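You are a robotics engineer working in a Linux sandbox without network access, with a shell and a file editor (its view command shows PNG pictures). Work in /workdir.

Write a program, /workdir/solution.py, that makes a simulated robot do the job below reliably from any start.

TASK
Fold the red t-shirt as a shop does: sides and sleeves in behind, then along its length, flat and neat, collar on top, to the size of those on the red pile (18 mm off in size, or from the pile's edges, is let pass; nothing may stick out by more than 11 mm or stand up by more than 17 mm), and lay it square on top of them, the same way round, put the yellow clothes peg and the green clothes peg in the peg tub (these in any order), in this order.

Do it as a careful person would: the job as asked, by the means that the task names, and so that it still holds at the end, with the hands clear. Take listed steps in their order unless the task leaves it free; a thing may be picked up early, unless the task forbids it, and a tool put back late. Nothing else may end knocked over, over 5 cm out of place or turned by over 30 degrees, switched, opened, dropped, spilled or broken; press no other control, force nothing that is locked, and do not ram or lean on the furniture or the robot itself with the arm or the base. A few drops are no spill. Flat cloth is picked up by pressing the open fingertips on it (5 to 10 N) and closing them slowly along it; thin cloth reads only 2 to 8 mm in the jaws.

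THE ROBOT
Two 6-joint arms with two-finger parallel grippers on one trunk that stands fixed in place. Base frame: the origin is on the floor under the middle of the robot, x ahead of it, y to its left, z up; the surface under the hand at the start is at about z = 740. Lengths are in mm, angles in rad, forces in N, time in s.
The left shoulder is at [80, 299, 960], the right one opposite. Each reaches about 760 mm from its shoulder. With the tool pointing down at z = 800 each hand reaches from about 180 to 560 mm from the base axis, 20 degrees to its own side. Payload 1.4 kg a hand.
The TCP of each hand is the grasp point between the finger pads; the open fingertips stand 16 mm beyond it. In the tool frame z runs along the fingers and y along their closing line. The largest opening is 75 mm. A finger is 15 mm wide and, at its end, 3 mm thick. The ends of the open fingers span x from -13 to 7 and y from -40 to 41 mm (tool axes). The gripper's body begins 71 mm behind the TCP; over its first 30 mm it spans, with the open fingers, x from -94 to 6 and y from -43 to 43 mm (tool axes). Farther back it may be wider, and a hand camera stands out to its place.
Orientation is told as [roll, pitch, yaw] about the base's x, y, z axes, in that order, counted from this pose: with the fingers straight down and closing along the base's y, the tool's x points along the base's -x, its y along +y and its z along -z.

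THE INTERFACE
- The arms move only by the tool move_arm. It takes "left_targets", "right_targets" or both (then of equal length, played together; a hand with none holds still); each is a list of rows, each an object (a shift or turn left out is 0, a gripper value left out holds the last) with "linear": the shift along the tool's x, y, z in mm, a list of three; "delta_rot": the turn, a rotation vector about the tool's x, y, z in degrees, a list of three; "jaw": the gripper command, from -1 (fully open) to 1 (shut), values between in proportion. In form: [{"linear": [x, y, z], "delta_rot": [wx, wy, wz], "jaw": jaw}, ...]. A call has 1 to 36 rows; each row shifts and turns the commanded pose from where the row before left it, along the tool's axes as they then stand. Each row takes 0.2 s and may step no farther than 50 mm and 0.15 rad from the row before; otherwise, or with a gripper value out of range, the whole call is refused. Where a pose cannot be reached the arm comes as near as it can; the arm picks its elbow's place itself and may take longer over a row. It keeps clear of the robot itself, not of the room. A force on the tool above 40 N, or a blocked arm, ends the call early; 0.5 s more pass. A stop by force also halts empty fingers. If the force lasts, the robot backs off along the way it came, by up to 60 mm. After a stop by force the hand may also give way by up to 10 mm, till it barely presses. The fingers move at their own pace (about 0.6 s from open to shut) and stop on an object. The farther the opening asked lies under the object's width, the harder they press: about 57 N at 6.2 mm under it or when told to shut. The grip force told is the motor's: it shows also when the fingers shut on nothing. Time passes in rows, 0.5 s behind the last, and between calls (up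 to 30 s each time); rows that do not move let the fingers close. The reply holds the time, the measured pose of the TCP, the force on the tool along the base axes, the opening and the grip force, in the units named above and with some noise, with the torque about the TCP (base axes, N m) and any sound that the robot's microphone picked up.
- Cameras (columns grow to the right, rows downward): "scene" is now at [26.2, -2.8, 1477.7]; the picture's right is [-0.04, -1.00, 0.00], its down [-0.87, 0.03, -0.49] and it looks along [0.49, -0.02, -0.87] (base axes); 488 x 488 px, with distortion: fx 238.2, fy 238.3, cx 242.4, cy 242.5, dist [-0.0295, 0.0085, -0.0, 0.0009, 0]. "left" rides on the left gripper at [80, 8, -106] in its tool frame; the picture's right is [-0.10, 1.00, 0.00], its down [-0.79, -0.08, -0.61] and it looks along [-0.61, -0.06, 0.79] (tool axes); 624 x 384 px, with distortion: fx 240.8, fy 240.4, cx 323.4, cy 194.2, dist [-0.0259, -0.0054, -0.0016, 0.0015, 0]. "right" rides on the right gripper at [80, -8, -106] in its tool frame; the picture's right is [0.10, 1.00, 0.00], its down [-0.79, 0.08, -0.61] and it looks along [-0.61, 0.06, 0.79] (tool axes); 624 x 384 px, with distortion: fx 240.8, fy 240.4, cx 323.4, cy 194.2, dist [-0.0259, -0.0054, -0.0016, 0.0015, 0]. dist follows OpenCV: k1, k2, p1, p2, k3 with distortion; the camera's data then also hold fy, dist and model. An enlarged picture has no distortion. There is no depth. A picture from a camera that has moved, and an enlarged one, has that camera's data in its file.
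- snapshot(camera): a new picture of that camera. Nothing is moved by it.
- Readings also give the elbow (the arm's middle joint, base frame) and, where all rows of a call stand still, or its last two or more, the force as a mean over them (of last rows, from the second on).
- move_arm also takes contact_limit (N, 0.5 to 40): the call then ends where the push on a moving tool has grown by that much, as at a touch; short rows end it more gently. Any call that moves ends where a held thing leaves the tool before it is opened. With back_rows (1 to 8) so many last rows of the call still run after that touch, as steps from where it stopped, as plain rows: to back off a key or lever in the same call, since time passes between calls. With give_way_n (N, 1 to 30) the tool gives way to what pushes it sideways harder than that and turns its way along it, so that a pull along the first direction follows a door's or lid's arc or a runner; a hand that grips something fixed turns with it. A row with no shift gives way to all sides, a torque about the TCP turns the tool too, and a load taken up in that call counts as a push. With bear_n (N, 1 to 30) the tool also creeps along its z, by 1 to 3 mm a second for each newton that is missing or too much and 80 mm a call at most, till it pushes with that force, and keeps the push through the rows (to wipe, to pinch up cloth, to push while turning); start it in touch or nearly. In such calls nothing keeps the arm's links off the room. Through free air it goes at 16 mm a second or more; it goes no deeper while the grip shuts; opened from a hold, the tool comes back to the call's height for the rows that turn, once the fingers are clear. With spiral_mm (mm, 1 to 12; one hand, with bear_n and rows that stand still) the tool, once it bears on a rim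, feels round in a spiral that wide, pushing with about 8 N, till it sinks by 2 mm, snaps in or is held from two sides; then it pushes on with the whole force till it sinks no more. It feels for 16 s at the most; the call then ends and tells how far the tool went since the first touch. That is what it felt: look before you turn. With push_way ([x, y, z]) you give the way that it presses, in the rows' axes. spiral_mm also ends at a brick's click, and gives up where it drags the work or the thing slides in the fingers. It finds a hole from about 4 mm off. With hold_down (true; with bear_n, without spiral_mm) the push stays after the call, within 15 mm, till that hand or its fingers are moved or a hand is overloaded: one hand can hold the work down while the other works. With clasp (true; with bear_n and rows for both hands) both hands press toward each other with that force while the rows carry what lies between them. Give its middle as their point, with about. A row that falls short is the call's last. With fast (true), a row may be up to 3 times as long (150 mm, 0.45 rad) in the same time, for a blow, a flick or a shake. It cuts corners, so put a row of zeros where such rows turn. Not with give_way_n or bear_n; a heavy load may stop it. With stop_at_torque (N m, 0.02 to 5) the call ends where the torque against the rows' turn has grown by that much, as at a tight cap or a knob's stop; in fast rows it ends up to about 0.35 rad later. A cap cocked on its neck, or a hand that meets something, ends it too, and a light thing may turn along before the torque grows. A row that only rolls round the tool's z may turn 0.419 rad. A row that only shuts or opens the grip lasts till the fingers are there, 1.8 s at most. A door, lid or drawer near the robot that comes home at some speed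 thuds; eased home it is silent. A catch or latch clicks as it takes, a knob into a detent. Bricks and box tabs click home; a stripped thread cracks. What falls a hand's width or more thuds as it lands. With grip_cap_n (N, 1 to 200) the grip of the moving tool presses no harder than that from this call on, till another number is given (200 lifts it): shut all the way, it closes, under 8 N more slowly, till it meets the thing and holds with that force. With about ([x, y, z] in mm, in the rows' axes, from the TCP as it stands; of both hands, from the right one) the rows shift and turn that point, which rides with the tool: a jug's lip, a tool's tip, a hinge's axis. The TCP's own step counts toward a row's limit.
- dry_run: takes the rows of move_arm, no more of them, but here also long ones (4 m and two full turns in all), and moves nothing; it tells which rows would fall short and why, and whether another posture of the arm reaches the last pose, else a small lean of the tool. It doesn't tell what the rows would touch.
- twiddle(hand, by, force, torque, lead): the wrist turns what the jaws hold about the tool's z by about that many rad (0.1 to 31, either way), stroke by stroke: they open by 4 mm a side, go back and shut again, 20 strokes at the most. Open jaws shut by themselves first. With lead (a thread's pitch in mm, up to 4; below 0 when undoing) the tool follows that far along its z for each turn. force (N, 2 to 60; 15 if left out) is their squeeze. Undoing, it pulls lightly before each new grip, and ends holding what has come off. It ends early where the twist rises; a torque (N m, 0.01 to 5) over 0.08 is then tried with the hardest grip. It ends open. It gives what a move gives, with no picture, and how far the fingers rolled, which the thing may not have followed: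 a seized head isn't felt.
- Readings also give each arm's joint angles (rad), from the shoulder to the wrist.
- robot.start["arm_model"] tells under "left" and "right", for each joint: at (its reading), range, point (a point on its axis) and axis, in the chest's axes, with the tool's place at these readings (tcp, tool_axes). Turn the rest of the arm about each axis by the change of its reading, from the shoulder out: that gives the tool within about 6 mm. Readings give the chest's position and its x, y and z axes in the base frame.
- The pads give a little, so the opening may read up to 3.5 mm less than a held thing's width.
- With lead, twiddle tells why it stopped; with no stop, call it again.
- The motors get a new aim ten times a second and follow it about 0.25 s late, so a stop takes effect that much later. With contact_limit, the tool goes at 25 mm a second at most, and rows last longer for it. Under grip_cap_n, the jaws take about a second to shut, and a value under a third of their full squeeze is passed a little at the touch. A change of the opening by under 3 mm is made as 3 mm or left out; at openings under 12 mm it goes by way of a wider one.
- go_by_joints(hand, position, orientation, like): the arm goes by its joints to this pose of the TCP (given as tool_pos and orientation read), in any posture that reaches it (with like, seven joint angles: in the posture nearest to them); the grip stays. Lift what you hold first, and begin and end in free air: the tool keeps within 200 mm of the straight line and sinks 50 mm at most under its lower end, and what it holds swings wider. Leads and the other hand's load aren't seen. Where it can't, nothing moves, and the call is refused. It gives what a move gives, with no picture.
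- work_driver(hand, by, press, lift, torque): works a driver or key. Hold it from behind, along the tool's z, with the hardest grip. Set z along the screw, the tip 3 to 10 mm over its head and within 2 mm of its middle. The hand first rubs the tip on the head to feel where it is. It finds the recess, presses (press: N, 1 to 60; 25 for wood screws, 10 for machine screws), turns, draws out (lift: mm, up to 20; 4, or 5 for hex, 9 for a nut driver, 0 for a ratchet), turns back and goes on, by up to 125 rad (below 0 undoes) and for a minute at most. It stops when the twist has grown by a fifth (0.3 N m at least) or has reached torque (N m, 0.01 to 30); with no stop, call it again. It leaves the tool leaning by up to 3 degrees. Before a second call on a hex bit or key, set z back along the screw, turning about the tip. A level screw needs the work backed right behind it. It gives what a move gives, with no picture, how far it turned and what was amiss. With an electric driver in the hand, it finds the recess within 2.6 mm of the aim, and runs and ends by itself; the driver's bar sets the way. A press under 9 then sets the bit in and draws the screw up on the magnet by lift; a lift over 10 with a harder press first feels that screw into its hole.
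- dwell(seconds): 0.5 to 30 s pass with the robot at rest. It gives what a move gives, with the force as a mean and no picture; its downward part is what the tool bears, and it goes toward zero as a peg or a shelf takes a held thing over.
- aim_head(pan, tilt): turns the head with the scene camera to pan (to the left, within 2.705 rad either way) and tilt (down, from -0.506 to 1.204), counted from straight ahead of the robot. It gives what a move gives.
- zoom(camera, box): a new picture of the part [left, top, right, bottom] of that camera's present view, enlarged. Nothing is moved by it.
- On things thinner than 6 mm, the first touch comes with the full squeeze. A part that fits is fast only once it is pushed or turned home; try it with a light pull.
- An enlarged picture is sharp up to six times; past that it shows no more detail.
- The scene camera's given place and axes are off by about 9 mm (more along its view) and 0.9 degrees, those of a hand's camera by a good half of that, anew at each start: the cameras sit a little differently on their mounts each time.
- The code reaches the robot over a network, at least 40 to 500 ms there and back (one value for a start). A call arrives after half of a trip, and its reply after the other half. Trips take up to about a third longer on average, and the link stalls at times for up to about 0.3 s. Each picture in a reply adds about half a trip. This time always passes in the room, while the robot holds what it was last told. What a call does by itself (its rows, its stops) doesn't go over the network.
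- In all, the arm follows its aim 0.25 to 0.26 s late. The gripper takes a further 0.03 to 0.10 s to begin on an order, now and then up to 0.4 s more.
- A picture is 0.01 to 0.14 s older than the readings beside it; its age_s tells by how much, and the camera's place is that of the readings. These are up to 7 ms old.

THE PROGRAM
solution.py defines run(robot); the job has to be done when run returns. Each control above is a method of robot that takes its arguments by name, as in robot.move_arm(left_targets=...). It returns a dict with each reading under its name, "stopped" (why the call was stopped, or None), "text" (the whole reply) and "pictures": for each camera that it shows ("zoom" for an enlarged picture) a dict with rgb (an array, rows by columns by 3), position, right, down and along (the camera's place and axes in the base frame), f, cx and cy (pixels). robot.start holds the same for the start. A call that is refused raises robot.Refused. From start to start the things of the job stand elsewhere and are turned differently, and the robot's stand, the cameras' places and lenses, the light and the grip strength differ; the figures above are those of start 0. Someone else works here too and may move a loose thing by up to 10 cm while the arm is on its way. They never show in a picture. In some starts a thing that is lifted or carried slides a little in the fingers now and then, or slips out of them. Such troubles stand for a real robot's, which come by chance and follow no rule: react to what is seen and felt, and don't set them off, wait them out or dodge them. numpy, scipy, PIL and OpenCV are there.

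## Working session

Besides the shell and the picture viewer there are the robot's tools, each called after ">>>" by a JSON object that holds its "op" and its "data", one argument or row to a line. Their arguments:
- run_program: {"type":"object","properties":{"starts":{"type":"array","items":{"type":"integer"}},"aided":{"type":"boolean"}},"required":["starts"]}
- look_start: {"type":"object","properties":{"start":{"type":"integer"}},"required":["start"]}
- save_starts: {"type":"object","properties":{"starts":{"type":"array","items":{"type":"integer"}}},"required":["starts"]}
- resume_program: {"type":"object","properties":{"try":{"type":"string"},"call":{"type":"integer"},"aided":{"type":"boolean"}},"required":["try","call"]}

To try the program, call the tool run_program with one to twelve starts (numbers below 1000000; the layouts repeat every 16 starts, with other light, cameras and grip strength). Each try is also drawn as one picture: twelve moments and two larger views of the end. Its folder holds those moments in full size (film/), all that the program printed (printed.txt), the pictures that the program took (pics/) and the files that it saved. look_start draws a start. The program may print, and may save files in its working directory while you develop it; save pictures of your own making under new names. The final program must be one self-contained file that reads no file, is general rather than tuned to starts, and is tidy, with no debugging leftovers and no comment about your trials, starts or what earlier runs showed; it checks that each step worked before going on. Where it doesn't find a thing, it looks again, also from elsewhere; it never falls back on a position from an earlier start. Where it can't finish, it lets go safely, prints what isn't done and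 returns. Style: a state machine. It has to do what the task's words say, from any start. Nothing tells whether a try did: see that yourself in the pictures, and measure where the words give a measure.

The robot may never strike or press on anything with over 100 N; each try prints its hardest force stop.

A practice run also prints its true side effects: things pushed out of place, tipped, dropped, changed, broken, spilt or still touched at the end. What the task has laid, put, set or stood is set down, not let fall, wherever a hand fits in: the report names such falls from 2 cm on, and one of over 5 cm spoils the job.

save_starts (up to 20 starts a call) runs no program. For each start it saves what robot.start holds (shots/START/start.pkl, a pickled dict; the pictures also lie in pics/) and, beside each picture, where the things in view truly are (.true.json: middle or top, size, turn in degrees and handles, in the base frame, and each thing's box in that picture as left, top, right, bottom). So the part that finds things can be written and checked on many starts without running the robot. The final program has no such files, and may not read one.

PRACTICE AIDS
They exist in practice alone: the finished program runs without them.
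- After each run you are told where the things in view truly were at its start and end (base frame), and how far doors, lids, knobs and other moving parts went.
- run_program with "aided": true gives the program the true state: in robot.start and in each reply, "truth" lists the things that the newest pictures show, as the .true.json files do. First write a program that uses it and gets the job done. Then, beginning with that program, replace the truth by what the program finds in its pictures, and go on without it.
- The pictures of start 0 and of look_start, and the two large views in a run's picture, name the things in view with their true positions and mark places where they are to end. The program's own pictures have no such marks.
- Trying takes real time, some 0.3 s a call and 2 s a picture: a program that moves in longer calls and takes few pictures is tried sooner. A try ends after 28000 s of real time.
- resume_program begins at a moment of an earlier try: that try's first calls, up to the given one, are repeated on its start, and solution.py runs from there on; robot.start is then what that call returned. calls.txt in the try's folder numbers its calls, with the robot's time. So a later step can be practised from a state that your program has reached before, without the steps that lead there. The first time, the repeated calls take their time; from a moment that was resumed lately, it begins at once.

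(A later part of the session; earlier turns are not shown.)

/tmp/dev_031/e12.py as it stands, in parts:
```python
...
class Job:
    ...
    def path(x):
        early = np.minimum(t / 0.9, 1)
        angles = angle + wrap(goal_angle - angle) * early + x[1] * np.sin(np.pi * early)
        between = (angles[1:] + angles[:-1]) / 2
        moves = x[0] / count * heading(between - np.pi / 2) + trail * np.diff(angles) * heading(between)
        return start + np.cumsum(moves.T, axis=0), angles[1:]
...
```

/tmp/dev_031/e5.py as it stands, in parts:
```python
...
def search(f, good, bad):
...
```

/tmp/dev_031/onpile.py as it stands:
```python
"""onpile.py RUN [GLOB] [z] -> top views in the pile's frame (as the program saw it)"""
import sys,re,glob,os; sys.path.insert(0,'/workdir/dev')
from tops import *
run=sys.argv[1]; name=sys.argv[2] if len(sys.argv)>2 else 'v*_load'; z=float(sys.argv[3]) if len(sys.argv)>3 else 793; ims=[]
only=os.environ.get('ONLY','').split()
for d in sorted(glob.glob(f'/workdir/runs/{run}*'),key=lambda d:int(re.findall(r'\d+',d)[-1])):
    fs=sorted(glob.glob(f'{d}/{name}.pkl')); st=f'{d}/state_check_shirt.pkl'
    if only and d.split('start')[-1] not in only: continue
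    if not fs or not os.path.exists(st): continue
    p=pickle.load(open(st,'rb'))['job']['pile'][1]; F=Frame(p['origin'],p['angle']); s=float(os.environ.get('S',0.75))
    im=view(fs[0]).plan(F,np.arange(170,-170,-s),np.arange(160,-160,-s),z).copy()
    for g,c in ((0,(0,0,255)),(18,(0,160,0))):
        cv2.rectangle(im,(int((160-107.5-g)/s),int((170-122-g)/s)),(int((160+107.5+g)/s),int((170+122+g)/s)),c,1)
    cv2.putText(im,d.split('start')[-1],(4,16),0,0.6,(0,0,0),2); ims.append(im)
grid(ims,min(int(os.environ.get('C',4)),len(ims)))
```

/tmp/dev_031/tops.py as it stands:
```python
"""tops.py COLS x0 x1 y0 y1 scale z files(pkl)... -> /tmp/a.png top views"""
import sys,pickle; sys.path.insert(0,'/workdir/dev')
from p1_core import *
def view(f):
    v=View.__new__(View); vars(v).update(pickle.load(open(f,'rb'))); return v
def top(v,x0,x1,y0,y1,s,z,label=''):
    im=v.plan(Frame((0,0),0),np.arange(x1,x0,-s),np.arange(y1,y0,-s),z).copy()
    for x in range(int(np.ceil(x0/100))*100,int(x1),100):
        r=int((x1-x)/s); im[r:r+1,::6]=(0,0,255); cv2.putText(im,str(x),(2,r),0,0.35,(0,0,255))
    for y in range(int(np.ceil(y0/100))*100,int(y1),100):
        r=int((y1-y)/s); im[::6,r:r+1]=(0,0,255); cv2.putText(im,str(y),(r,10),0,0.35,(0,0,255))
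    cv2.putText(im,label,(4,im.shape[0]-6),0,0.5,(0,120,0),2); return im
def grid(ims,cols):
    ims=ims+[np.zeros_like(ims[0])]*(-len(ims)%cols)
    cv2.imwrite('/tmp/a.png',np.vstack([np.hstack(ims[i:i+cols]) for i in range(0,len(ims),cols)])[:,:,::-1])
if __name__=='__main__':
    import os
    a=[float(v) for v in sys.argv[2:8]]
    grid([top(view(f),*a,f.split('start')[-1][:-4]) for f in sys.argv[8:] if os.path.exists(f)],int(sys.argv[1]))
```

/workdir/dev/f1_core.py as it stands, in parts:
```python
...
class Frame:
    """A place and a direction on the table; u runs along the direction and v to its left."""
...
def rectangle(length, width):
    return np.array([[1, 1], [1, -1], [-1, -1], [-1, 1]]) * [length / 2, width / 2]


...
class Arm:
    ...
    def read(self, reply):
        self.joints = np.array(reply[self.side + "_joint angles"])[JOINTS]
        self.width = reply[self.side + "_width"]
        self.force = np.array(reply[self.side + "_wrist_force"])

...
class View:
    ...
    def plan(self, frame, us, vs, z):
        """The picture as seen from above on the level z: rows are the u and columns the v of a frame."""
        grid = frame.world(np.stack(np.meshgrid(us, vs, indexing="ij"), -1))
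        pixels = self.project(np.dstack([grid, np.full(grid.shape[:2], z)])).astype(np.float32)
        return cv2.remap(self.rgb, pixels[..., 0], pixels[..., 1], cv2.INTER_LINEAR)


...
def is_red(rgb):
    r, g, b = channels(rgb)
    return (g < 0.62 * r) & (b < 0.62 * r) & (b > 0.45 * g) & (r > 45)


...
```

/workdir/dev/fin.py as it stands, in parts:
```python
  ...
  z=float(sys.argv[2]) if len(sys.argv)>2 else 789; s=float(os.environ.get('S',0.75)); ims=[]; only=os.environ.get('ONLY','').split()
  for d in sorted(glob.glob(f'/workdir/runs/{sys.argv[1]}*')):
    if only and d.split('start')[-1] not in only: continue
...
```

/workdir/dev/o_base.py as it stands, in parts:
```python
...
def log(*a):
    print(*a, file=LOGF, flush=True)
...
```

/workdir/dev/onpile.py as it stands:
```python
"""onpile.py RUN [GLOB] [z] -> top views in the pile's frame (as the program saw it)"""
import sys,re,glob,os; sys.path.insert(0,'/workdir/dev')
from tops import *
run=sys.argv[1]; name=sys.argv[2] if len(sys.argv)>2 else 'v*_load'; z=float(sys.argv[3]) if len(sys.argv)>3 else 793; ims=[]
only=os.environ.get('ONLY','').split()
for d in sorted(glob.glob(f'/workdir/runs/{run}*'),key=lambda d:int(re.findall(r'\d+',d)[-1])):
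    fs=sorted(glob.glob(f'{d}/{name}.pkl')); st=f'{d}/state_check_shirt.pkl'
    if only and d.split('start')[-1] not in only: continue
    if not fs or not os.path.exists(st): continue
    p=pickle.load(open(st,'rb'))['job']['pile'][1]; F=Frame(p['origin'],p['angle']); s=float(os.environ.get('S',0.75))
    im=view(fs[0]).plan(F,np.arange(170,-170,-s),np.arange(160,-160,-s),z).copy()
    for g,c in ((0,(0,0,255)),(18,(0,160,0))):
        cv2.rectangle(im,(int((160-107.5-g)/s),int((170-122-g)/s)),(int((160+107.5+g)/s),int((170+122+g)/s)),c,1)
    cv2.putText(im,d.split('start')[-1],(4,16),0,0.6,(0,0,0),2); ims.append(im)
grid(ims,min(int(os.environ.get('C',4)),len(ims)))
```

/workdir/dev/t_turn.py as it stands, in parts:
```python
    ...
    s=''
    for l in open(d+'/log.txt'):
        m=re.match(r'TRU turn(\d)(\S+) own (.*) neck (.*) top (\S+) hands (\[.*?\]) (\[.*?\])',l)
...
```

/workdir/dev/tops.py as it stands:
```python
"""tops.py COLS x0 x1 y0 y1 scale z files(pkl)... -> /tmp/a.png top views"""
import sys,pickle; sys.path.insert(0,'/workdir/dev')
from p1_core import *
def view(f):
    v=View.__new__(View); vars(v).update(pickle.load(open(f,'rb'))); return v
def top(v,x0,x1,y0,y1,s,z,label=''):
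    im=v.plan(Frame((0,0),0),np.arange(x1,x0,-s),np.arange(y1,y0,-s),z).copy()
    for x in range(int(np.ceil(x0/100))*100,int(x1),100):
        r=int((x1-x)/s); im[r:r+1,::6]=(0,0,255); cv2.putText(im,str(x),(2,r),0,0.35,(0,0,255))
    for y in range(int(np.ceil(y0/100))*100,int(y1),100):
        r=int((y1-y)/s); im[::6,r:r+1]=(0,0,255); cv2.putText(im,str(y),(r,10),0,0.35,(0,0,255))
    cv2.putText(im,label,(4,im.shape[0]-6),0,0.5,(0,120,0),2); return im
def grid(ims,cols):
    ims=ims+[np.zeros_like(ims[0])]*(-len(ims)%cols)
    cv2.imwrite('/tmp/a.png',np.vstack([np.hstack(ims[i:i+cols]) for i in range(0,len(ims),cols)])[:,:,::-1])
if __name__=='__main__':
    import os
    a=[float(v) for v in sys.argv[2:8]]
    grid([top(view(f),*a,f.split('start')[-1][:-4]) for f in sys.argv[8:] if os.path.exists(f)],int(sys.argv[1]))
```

>>> {"op": "run_program", "data": {
  "starts": [172,173,174,175,176,177,178,180,181,182,184,187],
  "aided": true
}}

```text
start 172: the program ran to its end; ended at 335 s after 274 calls; force stops 0; side effects: none; picture: runs/043_start172/film.png
truly, at the start (base frame, mm): red t-shirt middle [544.0, -195.0, 742.0], its own corners (two of the hem, then the upper outer ends) [[284.0, -13.0, 742.0], [284.0, -377.0, 743.0], [671.0, -470.0, 743.0], [671.0, 79.0, 743.0]], the middle of its top edge [768.0, -195.0, 742.0], 100% lying open; yellow clothes peg middle [299.0, 234.0, 748.0], turned 112.0 degrees; tub top [486.0, 226.0, 744.0], turned 57.0 degrees; green clothes peg middle [440.0, 34.0, 748.0], turned 178.0 degrees; peg tub middle [486.0, 226.0, 760.0], turned 57.0 degrees
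truly, at the end (base frame, mm): red t-shirt middle [587.0, -611.0, 795.0], its own corners (two of the hem, then the upper outer ends) [[700.0, -610.0, 785.0], [689.0, -674.0, 788.0], [643.0, -601.0, 795.0], [631.0, -640.0, 808.0]], the middle of its top edge [705.0, -616.0, 787.0], 26% lying open; yellow clothes peg middle [299.0, 234.0, 748.0], turned 112.0 degrees; tub top [486.0, 226.0, 744.0], turned 57.0 degrees; green clothes peg middle [368.0, 128.0, 748.0], turned 179.0 degrees; peg tub middle [486.0, 226.0, 760.0], turned 57.0 degrees; folded red t-shirt middle [596.0, -616.0, 771.0], turned -97.0 degrees; folded red t-shirt middle [595.0, -621.0, 750.0], turned -98.0 degrees
t 335.3 undone ['green', 'yellow']

start 173: the program ran to its end; ended at 351 s after 252 calls; force stops 0; side effects: none; picture: runs/043_start173/film.png
truly, at the start (base frame, mm): red t-shirt middle [494.0, -245.0, 742.0], its own corners (two of the hem, then the upper outer ends) [[234.0, -63.0, 742.0], [234.0, -427.0, 743.0], [621.0, -520.0, 743.0], [621.0, 29.0, 743.0]], the middle of its top edge [718.0, -245.0, 742.0], 100% lying open; yellow clothes peg middle [330.0, 168.0, 748.0], turned -107.0 degrees; tub top [485.0, 140.0, 744.0], turned -90.0 degrees; green clothes peg middle [379.0, 36.0, 748.0], turned -4.0 degrees; peg tub middle [485.0, 140.0, 760.0], turned -90.0 degrees
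truly, at the end (base frame, mm): red t-shirt middle [385.0, -597.0, 793.0], its own corners (two of the hem, then the upper outer ends) [[498.0, -570.0, 783.0], [494.0, -660.0, 788.0], [426.0, -549.0, 791.0], [427.0, -633.0, 801.0]], the middle of its top edge [504.0, -603.0, 788.0], 27% lying open; yellow clothes peg middle [330.0, 168.0, 748.0], turned -107.0 degrees; tub top [485.0, 140.0, 744.0], turned -90.0 degrees; green clothes peg middle [348.0, 68.0, 748.0], turned 0.0 degrees; folded red t-shirt middle [388.0, -595.0, 771.0], turned -93.0 degrees; folded red t-shirt middle [392.0, -602.0, 750.0], turned -97.0 degrees; peg tub middle [485.0, 140.0, 760.0], turned -90.0 degrees
t 351.3 undone ['yellow', 'green']

start 174: the program ran to its end; ended at 272 s after 226 calls; force stops 0; side effects: none; picture: runs/043_start174/film.png
truly, at the start (base frame, mm): red t-shirt middle [452.0, -103.0, 742.0], its own corners (two of the hem, then the upper outer ends) [[196.0, 84.0, 742.0], [189.0, -281.0, 743.0], [573.0, -380.0, 743.0], [584.0, 169.0, 742.0]], the middle of its top edge [676.0, -108.0, 742.0], 100% lying open; yellow clothes peg middle [323.0, 427.0, 748.0], turned -7.0 degrees; tub top [435.0, 290.0, 744.0], turned -90.0 degrees; green clothes peg middle [373.0, 141.0, 748.0], turned -29.0 degrees; peg tub middle [435.0, 290.0, 760.0], turned -90.0 degrees
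truly, at the end (base frame, mm): red t-shirt middle [347.0, -496.0, 796.0], its own corners (two of the hem, then the upper outer ends) [[440.0, -454.0, 785.0], [454.0, -520.0, 794.0], [385.0, -457.0, 805.0], [387.0, -528.0, 805.0]], the middle of its top edge [457.0, -484.0, 783.0], 26% lying open; yellow clothes peg middle [323.0, 427.0, 748.0], turned -7.0 degrees; green clothes peg middle [373.0, 141.0, 748.0], turned -29.0 degrees; folded red t-shirt middle [349.0, -504.0, 771.0], turned -86.0 degrees; folded red t-shirt middle [353.0, -503.0, 750.0], turned -87.0 degrees; peg tub middle [435.0, 290.0, 760.0], turned -90.0 degrees
t 272.3 undone ['green', 'yellow']

start 175: the program ran to its end; ended at 339 s after 226 calls; force stops 0; side effects: none; picture: runs/043_start175/film.png
truly, at the start (base frame, mm): red t-shirt middle [515.0, -94.0, 742.0], its own corners (two of the hem, then the upper outer ends) [[259.0, 93.0, 742.0], [252.0, -272.0, 743.0], [637.0, -371.0, 742.0], [647.0, 178.0, 742.0]], the middle of its top edge [739.0, -98.0, 742.0], 100% lying open; yellow clothes peg middle [366.0, 388.0, 748.0], turned -112.0 degrees; tub top [485.0, 290.0, 744.0], turned -90.0 degrees; green clothes peg middle [297.0, 273.0, 748.0], turned 60.0 degrees; peg tub middle [485.0, 290.0, 760.0], turned -90.0 degrees
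truly, at the end (base frame, mm): red t-shirt middle [381.0, -484.0, 794.0], its own corners (two of the hem, then the upper outer ends) [[461.0, -459.0, 783.0], [492.0, -511.0, 791.0], [423.0, -453.0, 797.0], [425.0, -533.0, 797.0]], the middle of its top edge [500.0, -486.0, 787.0], 27% lying open; yellow clothes peg middle [366.0, 388.0, 748.0], turned -112.0 degrees; green clothes peg middle [297.0, 273.0, 748.0], turned 60.0 degrees; folded red t-shirt middle [379.0, -482.0, 771.0], turned -91.0 degrees; folded red t-shirt middle [377.0, -488.0, 750.0], turned -94.0 degrees; peg tub middle [485.0, 290.0, 760.0], turned -90.0 degrees
t 339.3 undone ['yellow', 'green']

start 176: the program ran to its end; ended at 313 s after 226 calls; force stops 0; side effects: none; picture: runs/043_start176/film.png
truly, at the start (base frame, mm): red t-shirt middle [457.0, -104.0, 742.0], its own corners (two of the hem, then the upper outer ends) [[197.0, 78.0, 742.0], [197.0, -286.0, 743.0], [584.0, -378.0, 742.0], [584.0, 170.0, 742.0]], the middle of its top edge [681.0, -104.0, 742.0], 100% lying open; yellow clothes peg middle [304.0, 363.0, 748.0], turned 162.0 degrees; tub top [435.0, 290.0, 744.0], turned -90.0 degrees; green clothes peg middle [339.0, 226.0, 748.0], turned -67.0 degrees; peg tub middle [435.0, 290.0, 760.0], turned -90.0 degrees
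truly, at the end (base frame, mm): red t-shirt middle [359.0, -500.0, 795.0], its own corners (two of the hem, then the upper outer ends) [[463.0, -457.0, 787.0], [457.0, -547.0, 788.0], [403.0, -468.0, 787.0], [413.0, -511.0, 810.0]], the middle of its top edge [482.0, -509.0, 781.0], 27% lying open; yellow clothes peg middle [304.0, 363.0, 748.0], turned 162.0 degrees; green clothes peg middle [339.0, 226.0, 748.0], turned -67.0 degrees; folded red t-shirt middle [363.0, -506.0, 771.0], turned -90.0 degrees; folded red t-shirt middle [362.0, -507.0, 750.0], turned -91.0 degrees; peg tub middle [435.0, 290.0, 760.0], turned -90.0 degrees
t 312.4 undone ['green', 'yellow']

start 177: the program ran to its end; ended at 356 s after 227 calls; force stops 0; side effects: none; picture: runs/043_start177/film.png
truly, at the start (base frame, mm): red t-shirt middle [448.0, -185.0, 742.0], its own corners (two of the hem, then the upper outer ends) [[186.0, -6.0, 742.0], [191.0, -371.0, 743.0], [578.0, -458.0, 742.0], [571.0, 91.0, 742.0]], the middle of its top edge [672.0, -182.0, 742.0], 100% lying open; yellow clothes peg middle [345.0, 145.0, 748.0], turned -109.0 degrees; tub top [435.0, 190.0, 744.0], turned -90.0 degrees; green clothes peg middle [238.0, 128.0, 748.0], turned 124.0 degrees; peg tub middle [435.0, 190.0, 760.0], turned -90.0 degrees
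truly, at the end (base frame, mm): red t-shirt middle [362.0, -581.0, 794.0], its own corners (two of the hem, then the upper outer ends) [[455.0, -542.0, 789.0], [484.0, -631.0, 791.0], [413.0, -557.0, 797.0], [396.0, -616.0, 793.0]], the middle of its top edge [473.0, -564.0, 789.0], 28% lying open; yellow clothes peg middle [345.0, 145.0, 748.0], turned -109.0 degrees; tub top [435.0, 190.0, 744.0], turned -90.0 degrees; green clothes peg middle [238.0, 128.0, 748.0], turned 124.0 degrees; folded red t-shirt middle [362.0, -584.0, 771.0], turned -89.0 degrees; folded red t-shirt middle [361.0, -587.0, 750.0], turned -91.0 degrees; peg tub middle [435.0, 190.0, 760.0], turned -90.0 degrees
t 355.9 undone ['green', 'yellow']

start 178: the program ran to its end; ended at 321 s after 258 calls; force stops 0; side effects: none; picture: runs/043_start178/film.png
truly, at the start (base frame, mm): red t-shirt middle [507.0, -250.0, 742.0], its own corners (two of the hem, then the upper outer ends) [[242.0, -75.0, 742.0], [253.0, -439.0, 743.0], [641.0, -521.0, 742.0], [626.0, 28.0, 742.0]], the middle of its top edge [731.0, -244.0, 742.0], 100% lying open; yellow clothes peg middle [382.0, 193.0, 748.0], turned 110.0 degrees; tub top [485.0, 140.0, 744.0], turned -90.0 degrees; green clothes peg middle [364.0, -13.0, 748.0], turned -179.0 degrees; peg tub middle [485.0, 140.0, 760.0], turned -90.0 degrees
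truly, at the end (base frame, mm): red t-shirt middle [434.0, -671.0, 794.0], its own corners (two of the hem, then the upper outer ends) [[521.0, -630.0, 784.0], [554.0, -692.0, 787.0], [476.0, -644.0, 806.0], [478.0, -717.0, 795.0]], the middle of its top edge [548.0, -663.0, 788.0], 27% lying open; yellow clothes peg middle [382.0, 193.0, 748.0], turned 110.0 degrees; tub top [485.0, 140.0, 744.0], turned -90.0 degrees; green clothes peg middle [354.0, 76.0, 748.0], turned -176.0 degrees; peg tub middle [485.0, 140.0, 760.0], turned -90.0 degrees; folded red t-shirt middle [442.0, -677.0, 771.0], turned -86.0 degrees; folded red t-shirt middle [441.0, -679.0, 750.0], turned -89.0 degrees
t 320.6 undone ['green', 'yellow']

start 180: the program ran to its end; ended at 320 s after 238 calls; force stops 0; side effects: none; picture: runs/043_start180/film.png
truly, at the start (base frame, mm): red t-shirt middle [494.0, -295.0, 742.0], its own corners (two of the hem, then the upper outer ends) [[234.0, -113.0, 742.0], [234.0, -477.0, 743.0], [621.0, -569.0, 743.0], [621.0, -21.0, 743.0]], the middle of its top edge [718.0, -295.0, 742.0], 100% lying open; yellow clothes peg middle [322.0, 144.0, 748.0], turned -77.0 degrees; tub top [485.0, 90.0, 744.0], turned -90.0 degrees; green clothes peg middle [310.0, 54.0, 748.0], turned -146.0 degrees; peg tub middle [485.0, 90.0, 760.0], turned -90.0 degrees
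truly, at the end (base frame, mm): red t-shirt middle [368.0, -728.0, 795.0], its own corners (two of the hem, then the upper outer ends) [[463.0, -718.0, 785.0], [479.0, -769.0, 791.0], [403.0, -663.0, 791.0], [399.0, -774.0, 799.0]], the middle of its top edge [481.0, -728.0, 790.0], 25% lying open; yellow clothes peg middle [322.0, 144.0, 748.0], turned -77.0 degrees; tub top [485.0, 90.0, 744.0], turned -90.0 degrees; green clothes peg middle [310.0, 54.0, 748.0], turned -146.0 degrees; folded red t-shirt middle [367.0, -721.0, 771.0], turned -92.0 degrees; folded red t-shirt middle [364.0, -726.0, 750.0], turned -93.0 degrees; peg tub middle [485.0, 90.0, 760.0], turned -90.0 degrees
t 320.3 undone ['green', 'yellow']

start 181: the program ran to its end; ended at 365 s after 258 calls; force stops 0; side effects: none; picture: runs/043_start181/film.png
truly, at the start (base frame, mm): red t-shirt middle [524.0, -289.0, 742.0], its own corners (two of the hem, then the upper outer ends) [[270.0, -99.0, 742.0], [259.0, -464.0, 743.0], [642.0, -567.0, 743.0], [659.0, -19.0, 742.0]], the middle of its top edge [748.0, -296.0, 742.0], 100% lying open; yellow clothes peg middle [337.0, 168.0, 748.0], turned -113.0 degrees; tub top [535.0, 90.0, 744.0], turned -90.0 degrees; green clothes peg middle [391.0, 12.0, 748.0], turned 108.0 degrees; peg tub middle [535.0, 90.0, 760.0], turned -90.0 degrees
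truly, at the end (base frame, mm): red t-shirt middle [455.0, -676.0, 794.0], its own corners (two of the hem, then the upper outer ends) [[610.0, -640.0, 780.0], [528.0, -793.0, 788.0], [492.0, -652.0, 799.0], [478.0, -717.0, 794.0]], the middle of its top edge [563.0, -715.0, 784.0], 28% lying open; yellow clothes peg middle [337.0, 168.0, 748.0], turned -113.0 degrees; tub top [535.0, 90.0, 744.0], turned -90.0 degrees; green clothes peg middle [381.0, 50.0, 748.0], turned 179.0 degrees; folded red t-shirt middle [457.0, -677.0, 771.0], turned -108.0 degrees; folded red t-shirt middle [457.0, -681.0, 750.0], turned -112.0 degrees; peg tub middle [535.0, 90.0, 760.0], turned -90.0 degrees
t 364.5 undone ['green', 'yellow']

start 182: the program ran to its end; ended at 304 s after 246 calls; force stops 0; side effects: none; picture: runs/043_start182/film.png
truly, at the start (base frame, mm): red t-shirt middle [444.0, -245.0, 742.0], its own corners (two of the hem, then the upper outer ends) [[184.0, -63.0, 742.0], [184.0, -427.0, 743.0], [571.0, -520.0, 743.0], [571.0, 29.0, 743.0]], the middle of its top edge [668.0, -245.0, 742.0], 100% lying open; yellow clothes peg middle [217.0, 217.0, 748.0], turned -1.0 degrees; tub top [435.0, 140.0, 744.0], turned -90.0 degrees; green clothes peg middle [281.0, 74.0, 748.0], turned 4.0 degrees; peg tub middle [435.0, 140.0, 760.0], turned -90.0 degrees
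truly, at the end (base frame, mm): red t-shirt middle [431.0, -682.0, 793.0], its own corners (two of the hem, then the upper outer ends) [[536.0, -639.0, 783.0], [531.0, -726.0, 795.0], [489.0, -666.0, 791.0], [472.0, -712.0, 805.0]], the middle of its top edge [550.0, -680.0, 784.0], 29% lying open; yellow clothes peg middle [217.0, 217.0, 748.0], turned -1.0 degrees; tub top [435.0, 140.0, 744.0], turned -90.0 degrees; green clothes peg middle [281.0, 74.0, 748.0], turned 4.0 degrees; peg tub middle [435.0, 140.0, 760.0], turned -90.0 degrees; folded red t-shirt middle [436.0, -669.0, 771.0], turned -89.0 degrees; folded red t-shirt middle [430.0, -671.0, 750.0], turned -92.0 degrees
t 304.2 undone ['yellow', 'green']

start 184: the program ran to its end; ended at 319 s after 215 calls; force stops 0; side effects: none; picture: runs/043_start184/film.png
truly, at the start (base frame, mm): red t-shirt middle [494.0, -95.0, 742.0], its own corners (two of the hem, then the upper outer ends) [[234.0, 87.0, 742.0], [234.0, -277.0, 743.0], [621.0, -370.0, 743.0], [621.0, 179.0, 743.0]], the middle of its top edge [718.0, -95.0, 742.0], 100% lying open; yellow clothes peg middle [362.0, 314.0, 748.0], turned 3.0 degrees; tub top [485.0, 290.0, 744.0], turned -90.0 degrees; green clothes peg middle [265.0, 125.0, 748.0], turned 168.0 degrees; peg tub middle [485.0, 290.0, 760.0], turned -90.0 degrees; folded red t-shirt middle [361.0, -420.0, 771.0], turned -88.0 degrees
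truly, at the end (base frame, mm): red t-shirt middle [355.0, -414.0, 795.0], its own corners (two of the hem, then the upper outer ends) [[457.0, -367.0, 783.0], [475.0, -453.0, 789.0], [395.0, -371.0, 796.0], [382.0, -450.0, 797.0]], the middle of its top edge [470.0, -425.0, 791.0], 27% lying open; yellow clothes peg middle [362.0, 314.0, 748.0], turned 3.0 degrees; green clothes peg middle [265.0, 125.0, 748.0], turned 168.0 degrees; folded red t-shirt middle [351.0, -415.0, 771.0], turned -91.0 degrees; folded red t-shirt middle [350.0, -419.0, 750.0], turned -91.0 degrees; peg tub middle [485.0, 290.0, 760.0], turned -90.0 degrees
t 318.9 undone ['green', 'yellow']

start 187: the program ran to its end; ended at 314 s after 258 calls; force stops 0; side effects: none; picture: runs/043_start187/film.png
truly, at the start (base frame, mm): red t-shirt middle [494.0, -245.0, 742.0], its own corners (two of the hem, then the upper outer ends) [[234.0, -63.0, 742.0], [234.0, -427.0, 743.0], [621.0, -520.0, 743.0], [621.0, 29.0, 743.0]], the middle of its top edge [718.0, -245.0, 742.0], 100% lying open; yellow clothes peg middle [349.0, 176.0, 748.0], turned -128.0 degrees; tub top [485.0, 140.0, 744.0], turned -90.0 degrees; green clothes peg middle [269.0, 12.0, 748.0], turned 141.0 degrees; peg tub middle [485.0, 140.0, 760.0], turned -90.0 degrees
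truly, at the end (base frame, mm): red t-shirt middle [458.0, -658.0, 794.0], its own corners (two of the hem, then the upper outer ends) [[567.0, -586.0, 788.0], [567.0, -672.0, 792.0], [507.0, -627.0, 800.0], [504.0, -687.0, 797.0]], the middle of its top edge [567.0, -612.0, 786.0], 28% lying open; yellow clothes peg middle [349.0, 176.0, 748.0], turned -128.0 degrees; tub top [485.0, 140.0, 744.0], turned -90.0 degrees; green clothes peg middle [277.0, 75.0, 748.0], turned 179.0 degrees; peg tub middle [485.0, 140.0, 760.0], turned -90.0 degrees; folded red t-shirt middle [465.0, -661.0, 771.0], turned -76.0 degrees; folded red t-shirt middle [466.0, -655.0, 750.0], turned -78.0 degrees
t 314.2 undone ['yellow', 'green']
```

```bash
cd /workdir; for d in runs/043_start*; do echo -n "${d##*start} "; grep -h "^TOP end\|REL end" $d/log.txt | tr '\n' ' ' | cut -c1-260; echo; done
cat > dev/edges.py <<'E'
"""edges.py RUN: views from above the two side edges, in the true pile frame"""
import sys,re,glob,os,ast; sys.path.insert(0,'/workdir/dev')
from tops import *
ims=[]; s=float(os.environ.get('S',0.75)); z=float(os.environ.get('Z',795)); only=os.environ.get('ONLY','').split()
for d in sorted(glob.glob(f'/workdir/runs/{sys.argv[1]}*')):
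    if only and d.split('start')[-1] not in only: continue
    t=open(d+'/log.txt').read(); m=re.search(r'PILE laid (\[.*?\])',t)
    if not m: continue
    p=ast.literal_eval(m[1]); F=Frame(p[:2],p[2]); us,vs=np.arange(160,-160,-s),np.arange(150,-150,-s)
    L,R=[view(f'{d}/above{k}.pkl').plan(F,us,vs,z).copy() for k in 'LR']; im=L.copy(); im[:,len(vs)//2:]=R[:,len(vs)//2:]
    red=is_red(im); red=cv2.morphologyEx(red.astype(np.uint8),cv2.MORPH_OPEN,np.ones((3,3)))>0
    prof=lambda sg:[int(round(sg*np.max(sg*vs[red[np.argmin(abs(us-u))]],initial=0))) for u in (90,60,0,-60,-100)]
    print(d.split('start')[-1],'u',us[red.any(1)][[-1,0]].round(),'left',prof(1),'right',prof(-1))
    for g,c in ((0,(0,0,255)),(18,(0,160,0))):
        cv2.rectangle(im,(int((150-107.5-g)/s),int((160-122-g)/s)),(int((150+107.5+g)/s),int((160+122+g)/s)),c,1)
    cv2.putText(im,d.split('start')[-1],(4,16),0,0.6,(0,0,0),2); ims.append(im)
grid(ims,min(4,len(ims)))
E
python3 dev/edges.py 043
```

```text
172 TOP end 822.0 REL end centre [-10, 4, 795] corners [[88, 117, 774], [-108, 110, 800], [-106, -93, 818], [112, -89, 796]] own [[102, 19, 785], [99, -46, 788], [45, 21, 795], [38, -20, 808]] neck [108, 13, 787] 

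173 TOP end 814.0 REL end centre [-3, -2, 793] corners [[107, 100, 797], [-104, 107, 800], [-110, -105, 796], [114, -103, 802]] own [[109, 31, 783], [109, -59, 788], [36, 48, 791], [41, -36, 801]] neck [116, -2, 788] 

174 TOP end 818.0 REL end centre [-1, 8, 796] corners [[112, -87, 789], [110, 112, 786], [-99, 109, 803], [-103, -96, 794]] own [[94, 44, 785], [104, -23, 794], [39, 44, 805], [36, -27, 805]] neck [109, 12, 783] 

175 TOP end 819.0 REL end centre [2, -2, 794] corners [[115, -101, 796], [117, 97, 793], [-101, 101, 801], [-103, -99, 807]] own [[82, 24, 783], [113, -27, 791], [43, 30, 797], [47, -50, 797]] neck [121, -2, 787] 

176 TOP end 820.0 REL end centre [-4, 6, 795] corners [[121, -82, 803], [113, 108, 795], [-100, 111, 801], [-113, -93, 803]] own [[100, 49, 787], [94, -41, 788], [40, 38, 787], [50, -5, 810]] neck [119, -3, 781] 

177 TOP end 816.0 REL end centre [0, 3, 794] corners [[109, -103, 797], [101, 111, 786], [-103, 107, 804], [-102, -99, 805]] own [[94, 40, 789], [121, -49, 791], [51, 26, 797], [33, -33, 793]] neck [111, 18, 789] 

178 TOP end 818.0 REL end centre [-8, 7, 794] corners [[98, -103, 789], [112, 100, 804], [-107, 114, 807], [-114, -93, 807]] own [[82, 41, 784], [111, -23, 787], [36, 31, 806], [33, -42, 795]] neck [107, 7, 788] 

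180 TOP end 816.0 REL end centre [1, -7, 795] corners [[111, 93, 791], [-103, 93, 798], [-107, -101, 810], [115, -100, 794]] own [[96, 6, 785], [114, -44, 791], [34, 59, 791], [34, -52, 799]] neck [114, -3, 790] 

181 TOP end 828.0 REL end centre [-2, 0, 794] corners [[128, 102, 777], [-89, 116, 801], [-98, -92, 801], [104, -109, 797]] own [[134, 82, 780], [103, -88, 788], [26, 35, 799], [32, -32, 794]] neck [113, -3, 784] 

182 TOP end 817.0 REL end centre [-5, -13, 793] corners [[104, -126, 798], [110, 91, 800], [-101, 96, 801], [-122, -112, 796]] own [[101, 28, 783], [94, -59, 795], [53, 2, 791], [35, -44, 805]] neck [114, -13, 784] 

184 TOP end 818.0 REL end centre [4, 1, 795] corners [[121, 93, 805], [-95, 107, 804], [-111, -86, 801], [106, -110, 791]] own [[105, 50, 783], [125, -36, 789], [43, 45, 796], [32, -34, 797]] neck [119, -8, 791] 

187 TOP end 819.0 REL end centre [-6, 5, 794] corners [[97, -89, 786], [120, 96, 788], [-106, 107, 811], [-109, -97, 800]] own [[117, 48, 788], [96, -35, 792], [49, 23, 800], [32, -35, 797]] neck [111, 23, 786] 

172 u [-49. 132.] left [40, 0, 0, 0, 0] right [-91, -104, -106, 0, 0]
173 u [-72. 146.] left [34, 0, 0, 0, 0] right [-95, -124, -110, 0, 0]
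174 u [-46. 140.] left [38, 0, 0, 0, 0] right [-87, -102, -99, 0, 0]
175 u [-72. 153.] left [36, 0, 0, 0, 0] right [-96, -105, -108, 0, 0]
176 u [-71. 134.] left [48, 3, 0, 0, 0] right [-97, -117, -106, 0, 0]
177 u [-75. 152.] left [67, 26, 0, 0, 0] right [-99, -107, -111, 0, 0]
178 u [-54. 138.] left [38, 0, 0, 0, 0] right [-98, -104, -105, 0, 0]
180 u [-45. 147.] left [42, 0, 0, 0, 0] right [-88, -113, -101, 0, 0]
181 u [-75. 127.] left [0, 0, 0, 0, 0] right [-97, -110, -111, -22, 0]
182 u [-71. 128.] left [58, 16, 0, 0, 0] right [-113, -115, -109, 0, 0]
184 u [-46. 149.] left [51, 12, 0, 0, 0] right [-102, -121, -104, 0, 0]
187 u [-54. 144.] left [82, 40, 0, 0, 0] right [-95, -108, -100, 0, 0]
```

View /tmp/a.png

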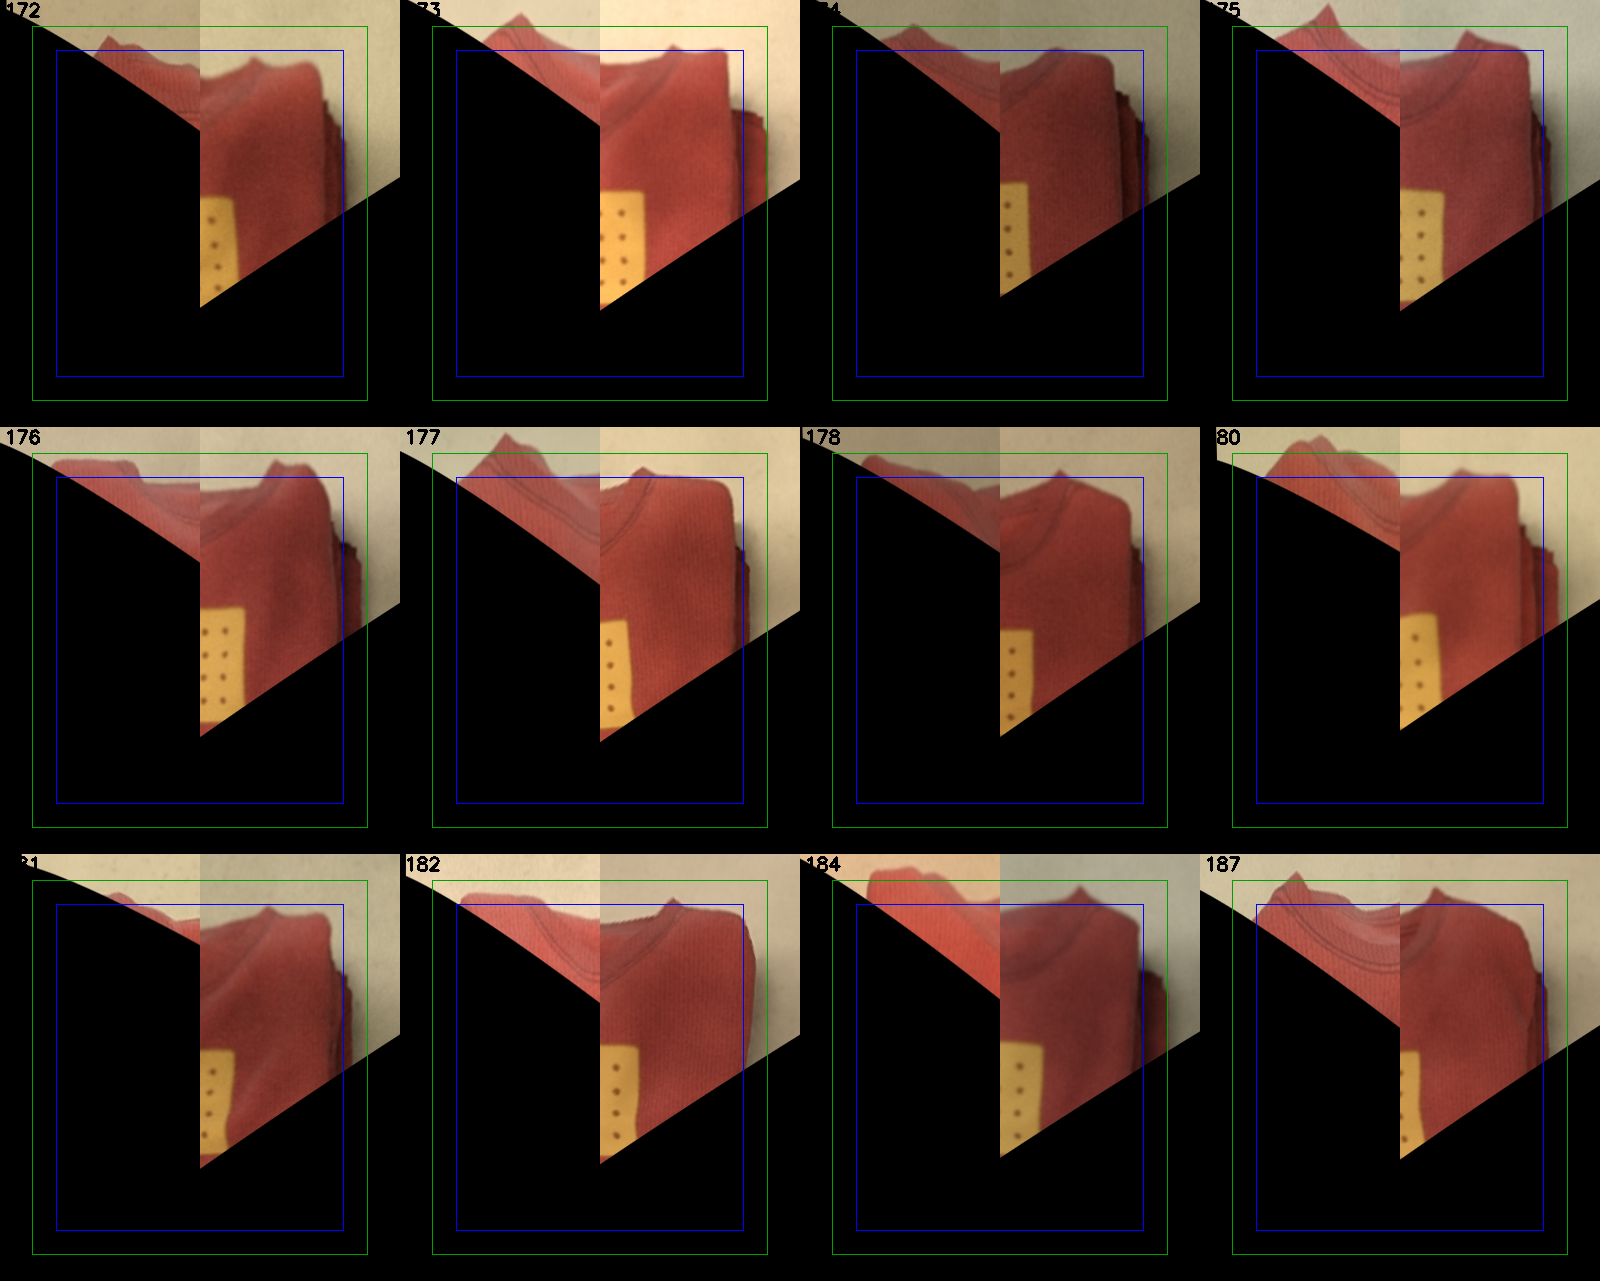

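```bash
cd /workdir; for d in runs/043_start*; do echo -n "${d##*start} "; grep -h "^TOP laid\|REL laid" $d/log.txt | tr '\n' ' ' | cut -c1-130; grep -h "strip widths\|^packet\|PILE laid\|grip widths" $d/log.txt | cut -c1-170 | sed 's/^/      /'; done; python3 dev/onpile.py 043 'v*_load' 797
```

```text
172 TOP laid 822.0 REL laid centre [-9, 6, 795] corners [[111, -87, 798], [91, 117, 773], [-107, 114, 801], [-106, -90, 819]] own [[10
      strip widths [211.  198.9] length 488.70115555995847 488.70115555995847 edges [ 102.3 -103.6]
      grip widths [7.0, 6.8]
      grip widths [7.3, 8.6]
      packet [-115.3 -110.5] [123.7 122.5] [239.  233.1] print [-34.9   4.8]
      PILE laid [355.4, -328.6, 0.0476] seen [ 355.9 -327.7] 0.03685700766951518
173 TOP laid 812.0 REL laid centre [-4, 3, 793] corners [[113, -99, 803], [107, 104, 797], [-104, 112, 800], [-111, -99, 797]] own [[1
      strip widths [213.9 201.8] length 489.9004826316753 489.0 edges [ 103.8 -105.2]
      grip widths [6.5, 6.6]
      grip widths [6.5, 6.6]
      packet [-123.9 -110.4] [137.7 110.8] [261.7 221.3] print [-33.2   2.6]
      PILE laid [346.7, -326.3, 0.0334] seen [ 346.8 -326.3] 0.02602339983024688
174 TOP laid 818.0 REL laid centre [-2, 10, 795] corners [[112, -86, 789], [113, 114, 790], [-99, 111, 804], [-104, -95, 796]] own [[9
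      strip widths [206.5 201.1] length 490.8329905932936 489.0904021594073 edges [ 101.  -101.8]
      grip widths [6.5, 6.7]
      grip widths [7.2, 6.7]
      packet [-112.3 -107.5] [124.6 121.2] [236.9 228.7] print [-32.   12.3]
      PILE laid [340.8, -328.1, 0.1033] seen [ 344.9 -328.8] 0.05785535920642691
175 TOP laid 819.0 REL laid centre [1, 3, 795] corners [[115, -96, 796], [117, 102, 793], [-102, 105, 800], [-103, -95, 808]] own [[81
      strip widths [203.4 200. ] length 490.0771690630048 489.0 edges [ 100.7 -101.7]
      grip widths [6.4, 7.7]
      grip widths [6.7, 6.7]
      packet [-132.9 -106.3] [142.2 109.9] [275.1 216.2] print [-28.8   6.2]
      PILE laid [341.8, -326.1, 0.0534] seen [ 342.1 -324.9] 0.047511495215503616
176 TOP laid 820.0 REL laid centre [-3, 7, 795] corners [[121, -81, 803], [113, 111, 796], [-101, 112, 800], [-112, -93, 804]] own [[1
      strip widths [212.8 207.4] length 491.2188790063546 489.0 edges [ 105.1 -106.6]
      grip widths [7.0, 7.8]
      grip widths [6.4, 6.6]
      packet [-133.6 -105.7] [131.9 111.7] [265.5 217.4] print [-27.4   2.8]
      PILE laid [345.7, -331.2, 0.0522] seen [ 347.2 -331.6] 0.04695265122409962
177 TOP laid 817.0 REL laid centre [-1, 5, 794] corners [[110, -101, 797], [101, 118, 789], [-105, 108, 805], [-100, -99, 806]] own [[
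      strip widths [209.  206.5] length 490.38001609345235 490.38001609345235 edges [ 103.3 -104.4]
      grip widths [6.2, 5.6]
      grip widths [6.8, 6.4]
      packet [-135.1 -112.1] [133.3 117.8] [268.4 229.8] print [-35.2  11.5]
      PILE laid [343.6, -334.0, 0.0641] seen [ 345.1 -334.1] 0.05793800861191801
178 TOP laid 818.0 REL laid centre [-9, 7, 794] corners [[99, -102, 789], [110, 102, 804], [-109, 113, 806], [-112, -94, 808]] own [[8
      strip widths [211.5 200.1] length 489.8196961243988 489.3399071049156 edges [ 102.7 -103.5]
      grip widths [8.2, 6.3]
      grip widths [6.6, 6.5]
      packet [-118.5 -104.7] [126.8 113.6] [245.3 218.3] print [-37.6  11.9]
      PILE laid [343.3, -326.1, 0.0478] seen [ 344.6 -327. ] 0.056191938358264755
180 TOP laid 816.0 REL laid centre [0, 3, 795] corners [[113, -92, 794], [111, 100, 791], [-104, 104, 798], [-108, -91, 810]] own [[95
      strip widths [196.6 190.6] length 489.9522692997041 489.9522692997041 edges [ 96.4 -97.1]
      grip widths [6.6, 7.2]
      grip widths [6.6, 6.6]
      packet [-134.3 -104.7] [135.3 110.5] [269.6 215.2] print [-29.2   2.2]
      PILE laid [350.4, -354.0, 0.0477] seen [ 350.6 -353.7] 0.04572354411574362
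181 TOP laid 830.0 REL laid centre [-3, 6, 794] corners [[103, -103, 797], [126, 106, 775], [-92, 122, 795], [-98, -86, 802]] own [[13
      strip widths [220.8 203.3] length 490.7457918644496 490.7457918644496 edges [ 105.5 -108.4]
      grip widths [7.8, 5.7]
      grip widths [6.5, 7.5]
      packet [-129.9 -117.6] [128.7 120.4] [258.6 238. ] print [-31.2  12.3]
      PILE laid [351.0, -366.8, 0.0323] seen [ 351.6 -366.6] 0.03566262360068996
182 TOP laid 816.0 REL laid centre [-5, 0, 794] corners [[102, -112, 800], [110, 103, 801], [-101, 109, 800], [-123, -98, 798]] own [[
      strip widths [214.4 214.6] length 494.9608950899715 490.71773878586237 edges [ 108.2 -108.7]
      grip widths [5.9, 6.7]
      grip widths [6.7, 6.8]
      packet [-129.2 -123.5] [126.3 109.4] [255.5 232.9] print [-33.5   5.9]
      PILE laid [361.6, -330.2, 0.068] seen [ 359.9 -330.7] 0.055962349165889984
184 TOP laid 818.0 REL laid centre [3, 6, 795] corners [[107, -105, 792], [120, 99, 806], [-96, 112, 803], [-110, -83, 802]] own [[105
      strip widths [201.3 192.4] length 490.90476495131685 490.90476495131685 edges [ 98.  -97.5]
      grip widths [5.1, 6.6]
      grip widths [6.6, 6.6]
      packet [-135.6 -106.6] [132.1 111.8] [267.8 218.4] print [-31.9   6.1]
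      PILE laid [347.9, -316.4, 0.0792] seen [ 352.4 -316.3] 0.05646798194672323
187 TOP laid 819.0 REL laid centre [-6, 6, 794] corners [[97, -88, 786], [98, 119, 780], [-106, 109, 813], [-108, -95, 801]] own [[117
      strip widths [207.4 204.3] length 492.27937761656705 490.4888677540413 edges [ 102.3 -104.4]
      grip widths [6.7, 5.5]
      grip widths [6.7, 7.0]
      packet [-132.7 -116.9] [133.8 121.1] [266.6 238. ] print [-37.3  18.3]
      PILE laid [346.2, -324.0, 0.0434] seen [ 346.2 -323.9] 0.04748981175508241
```

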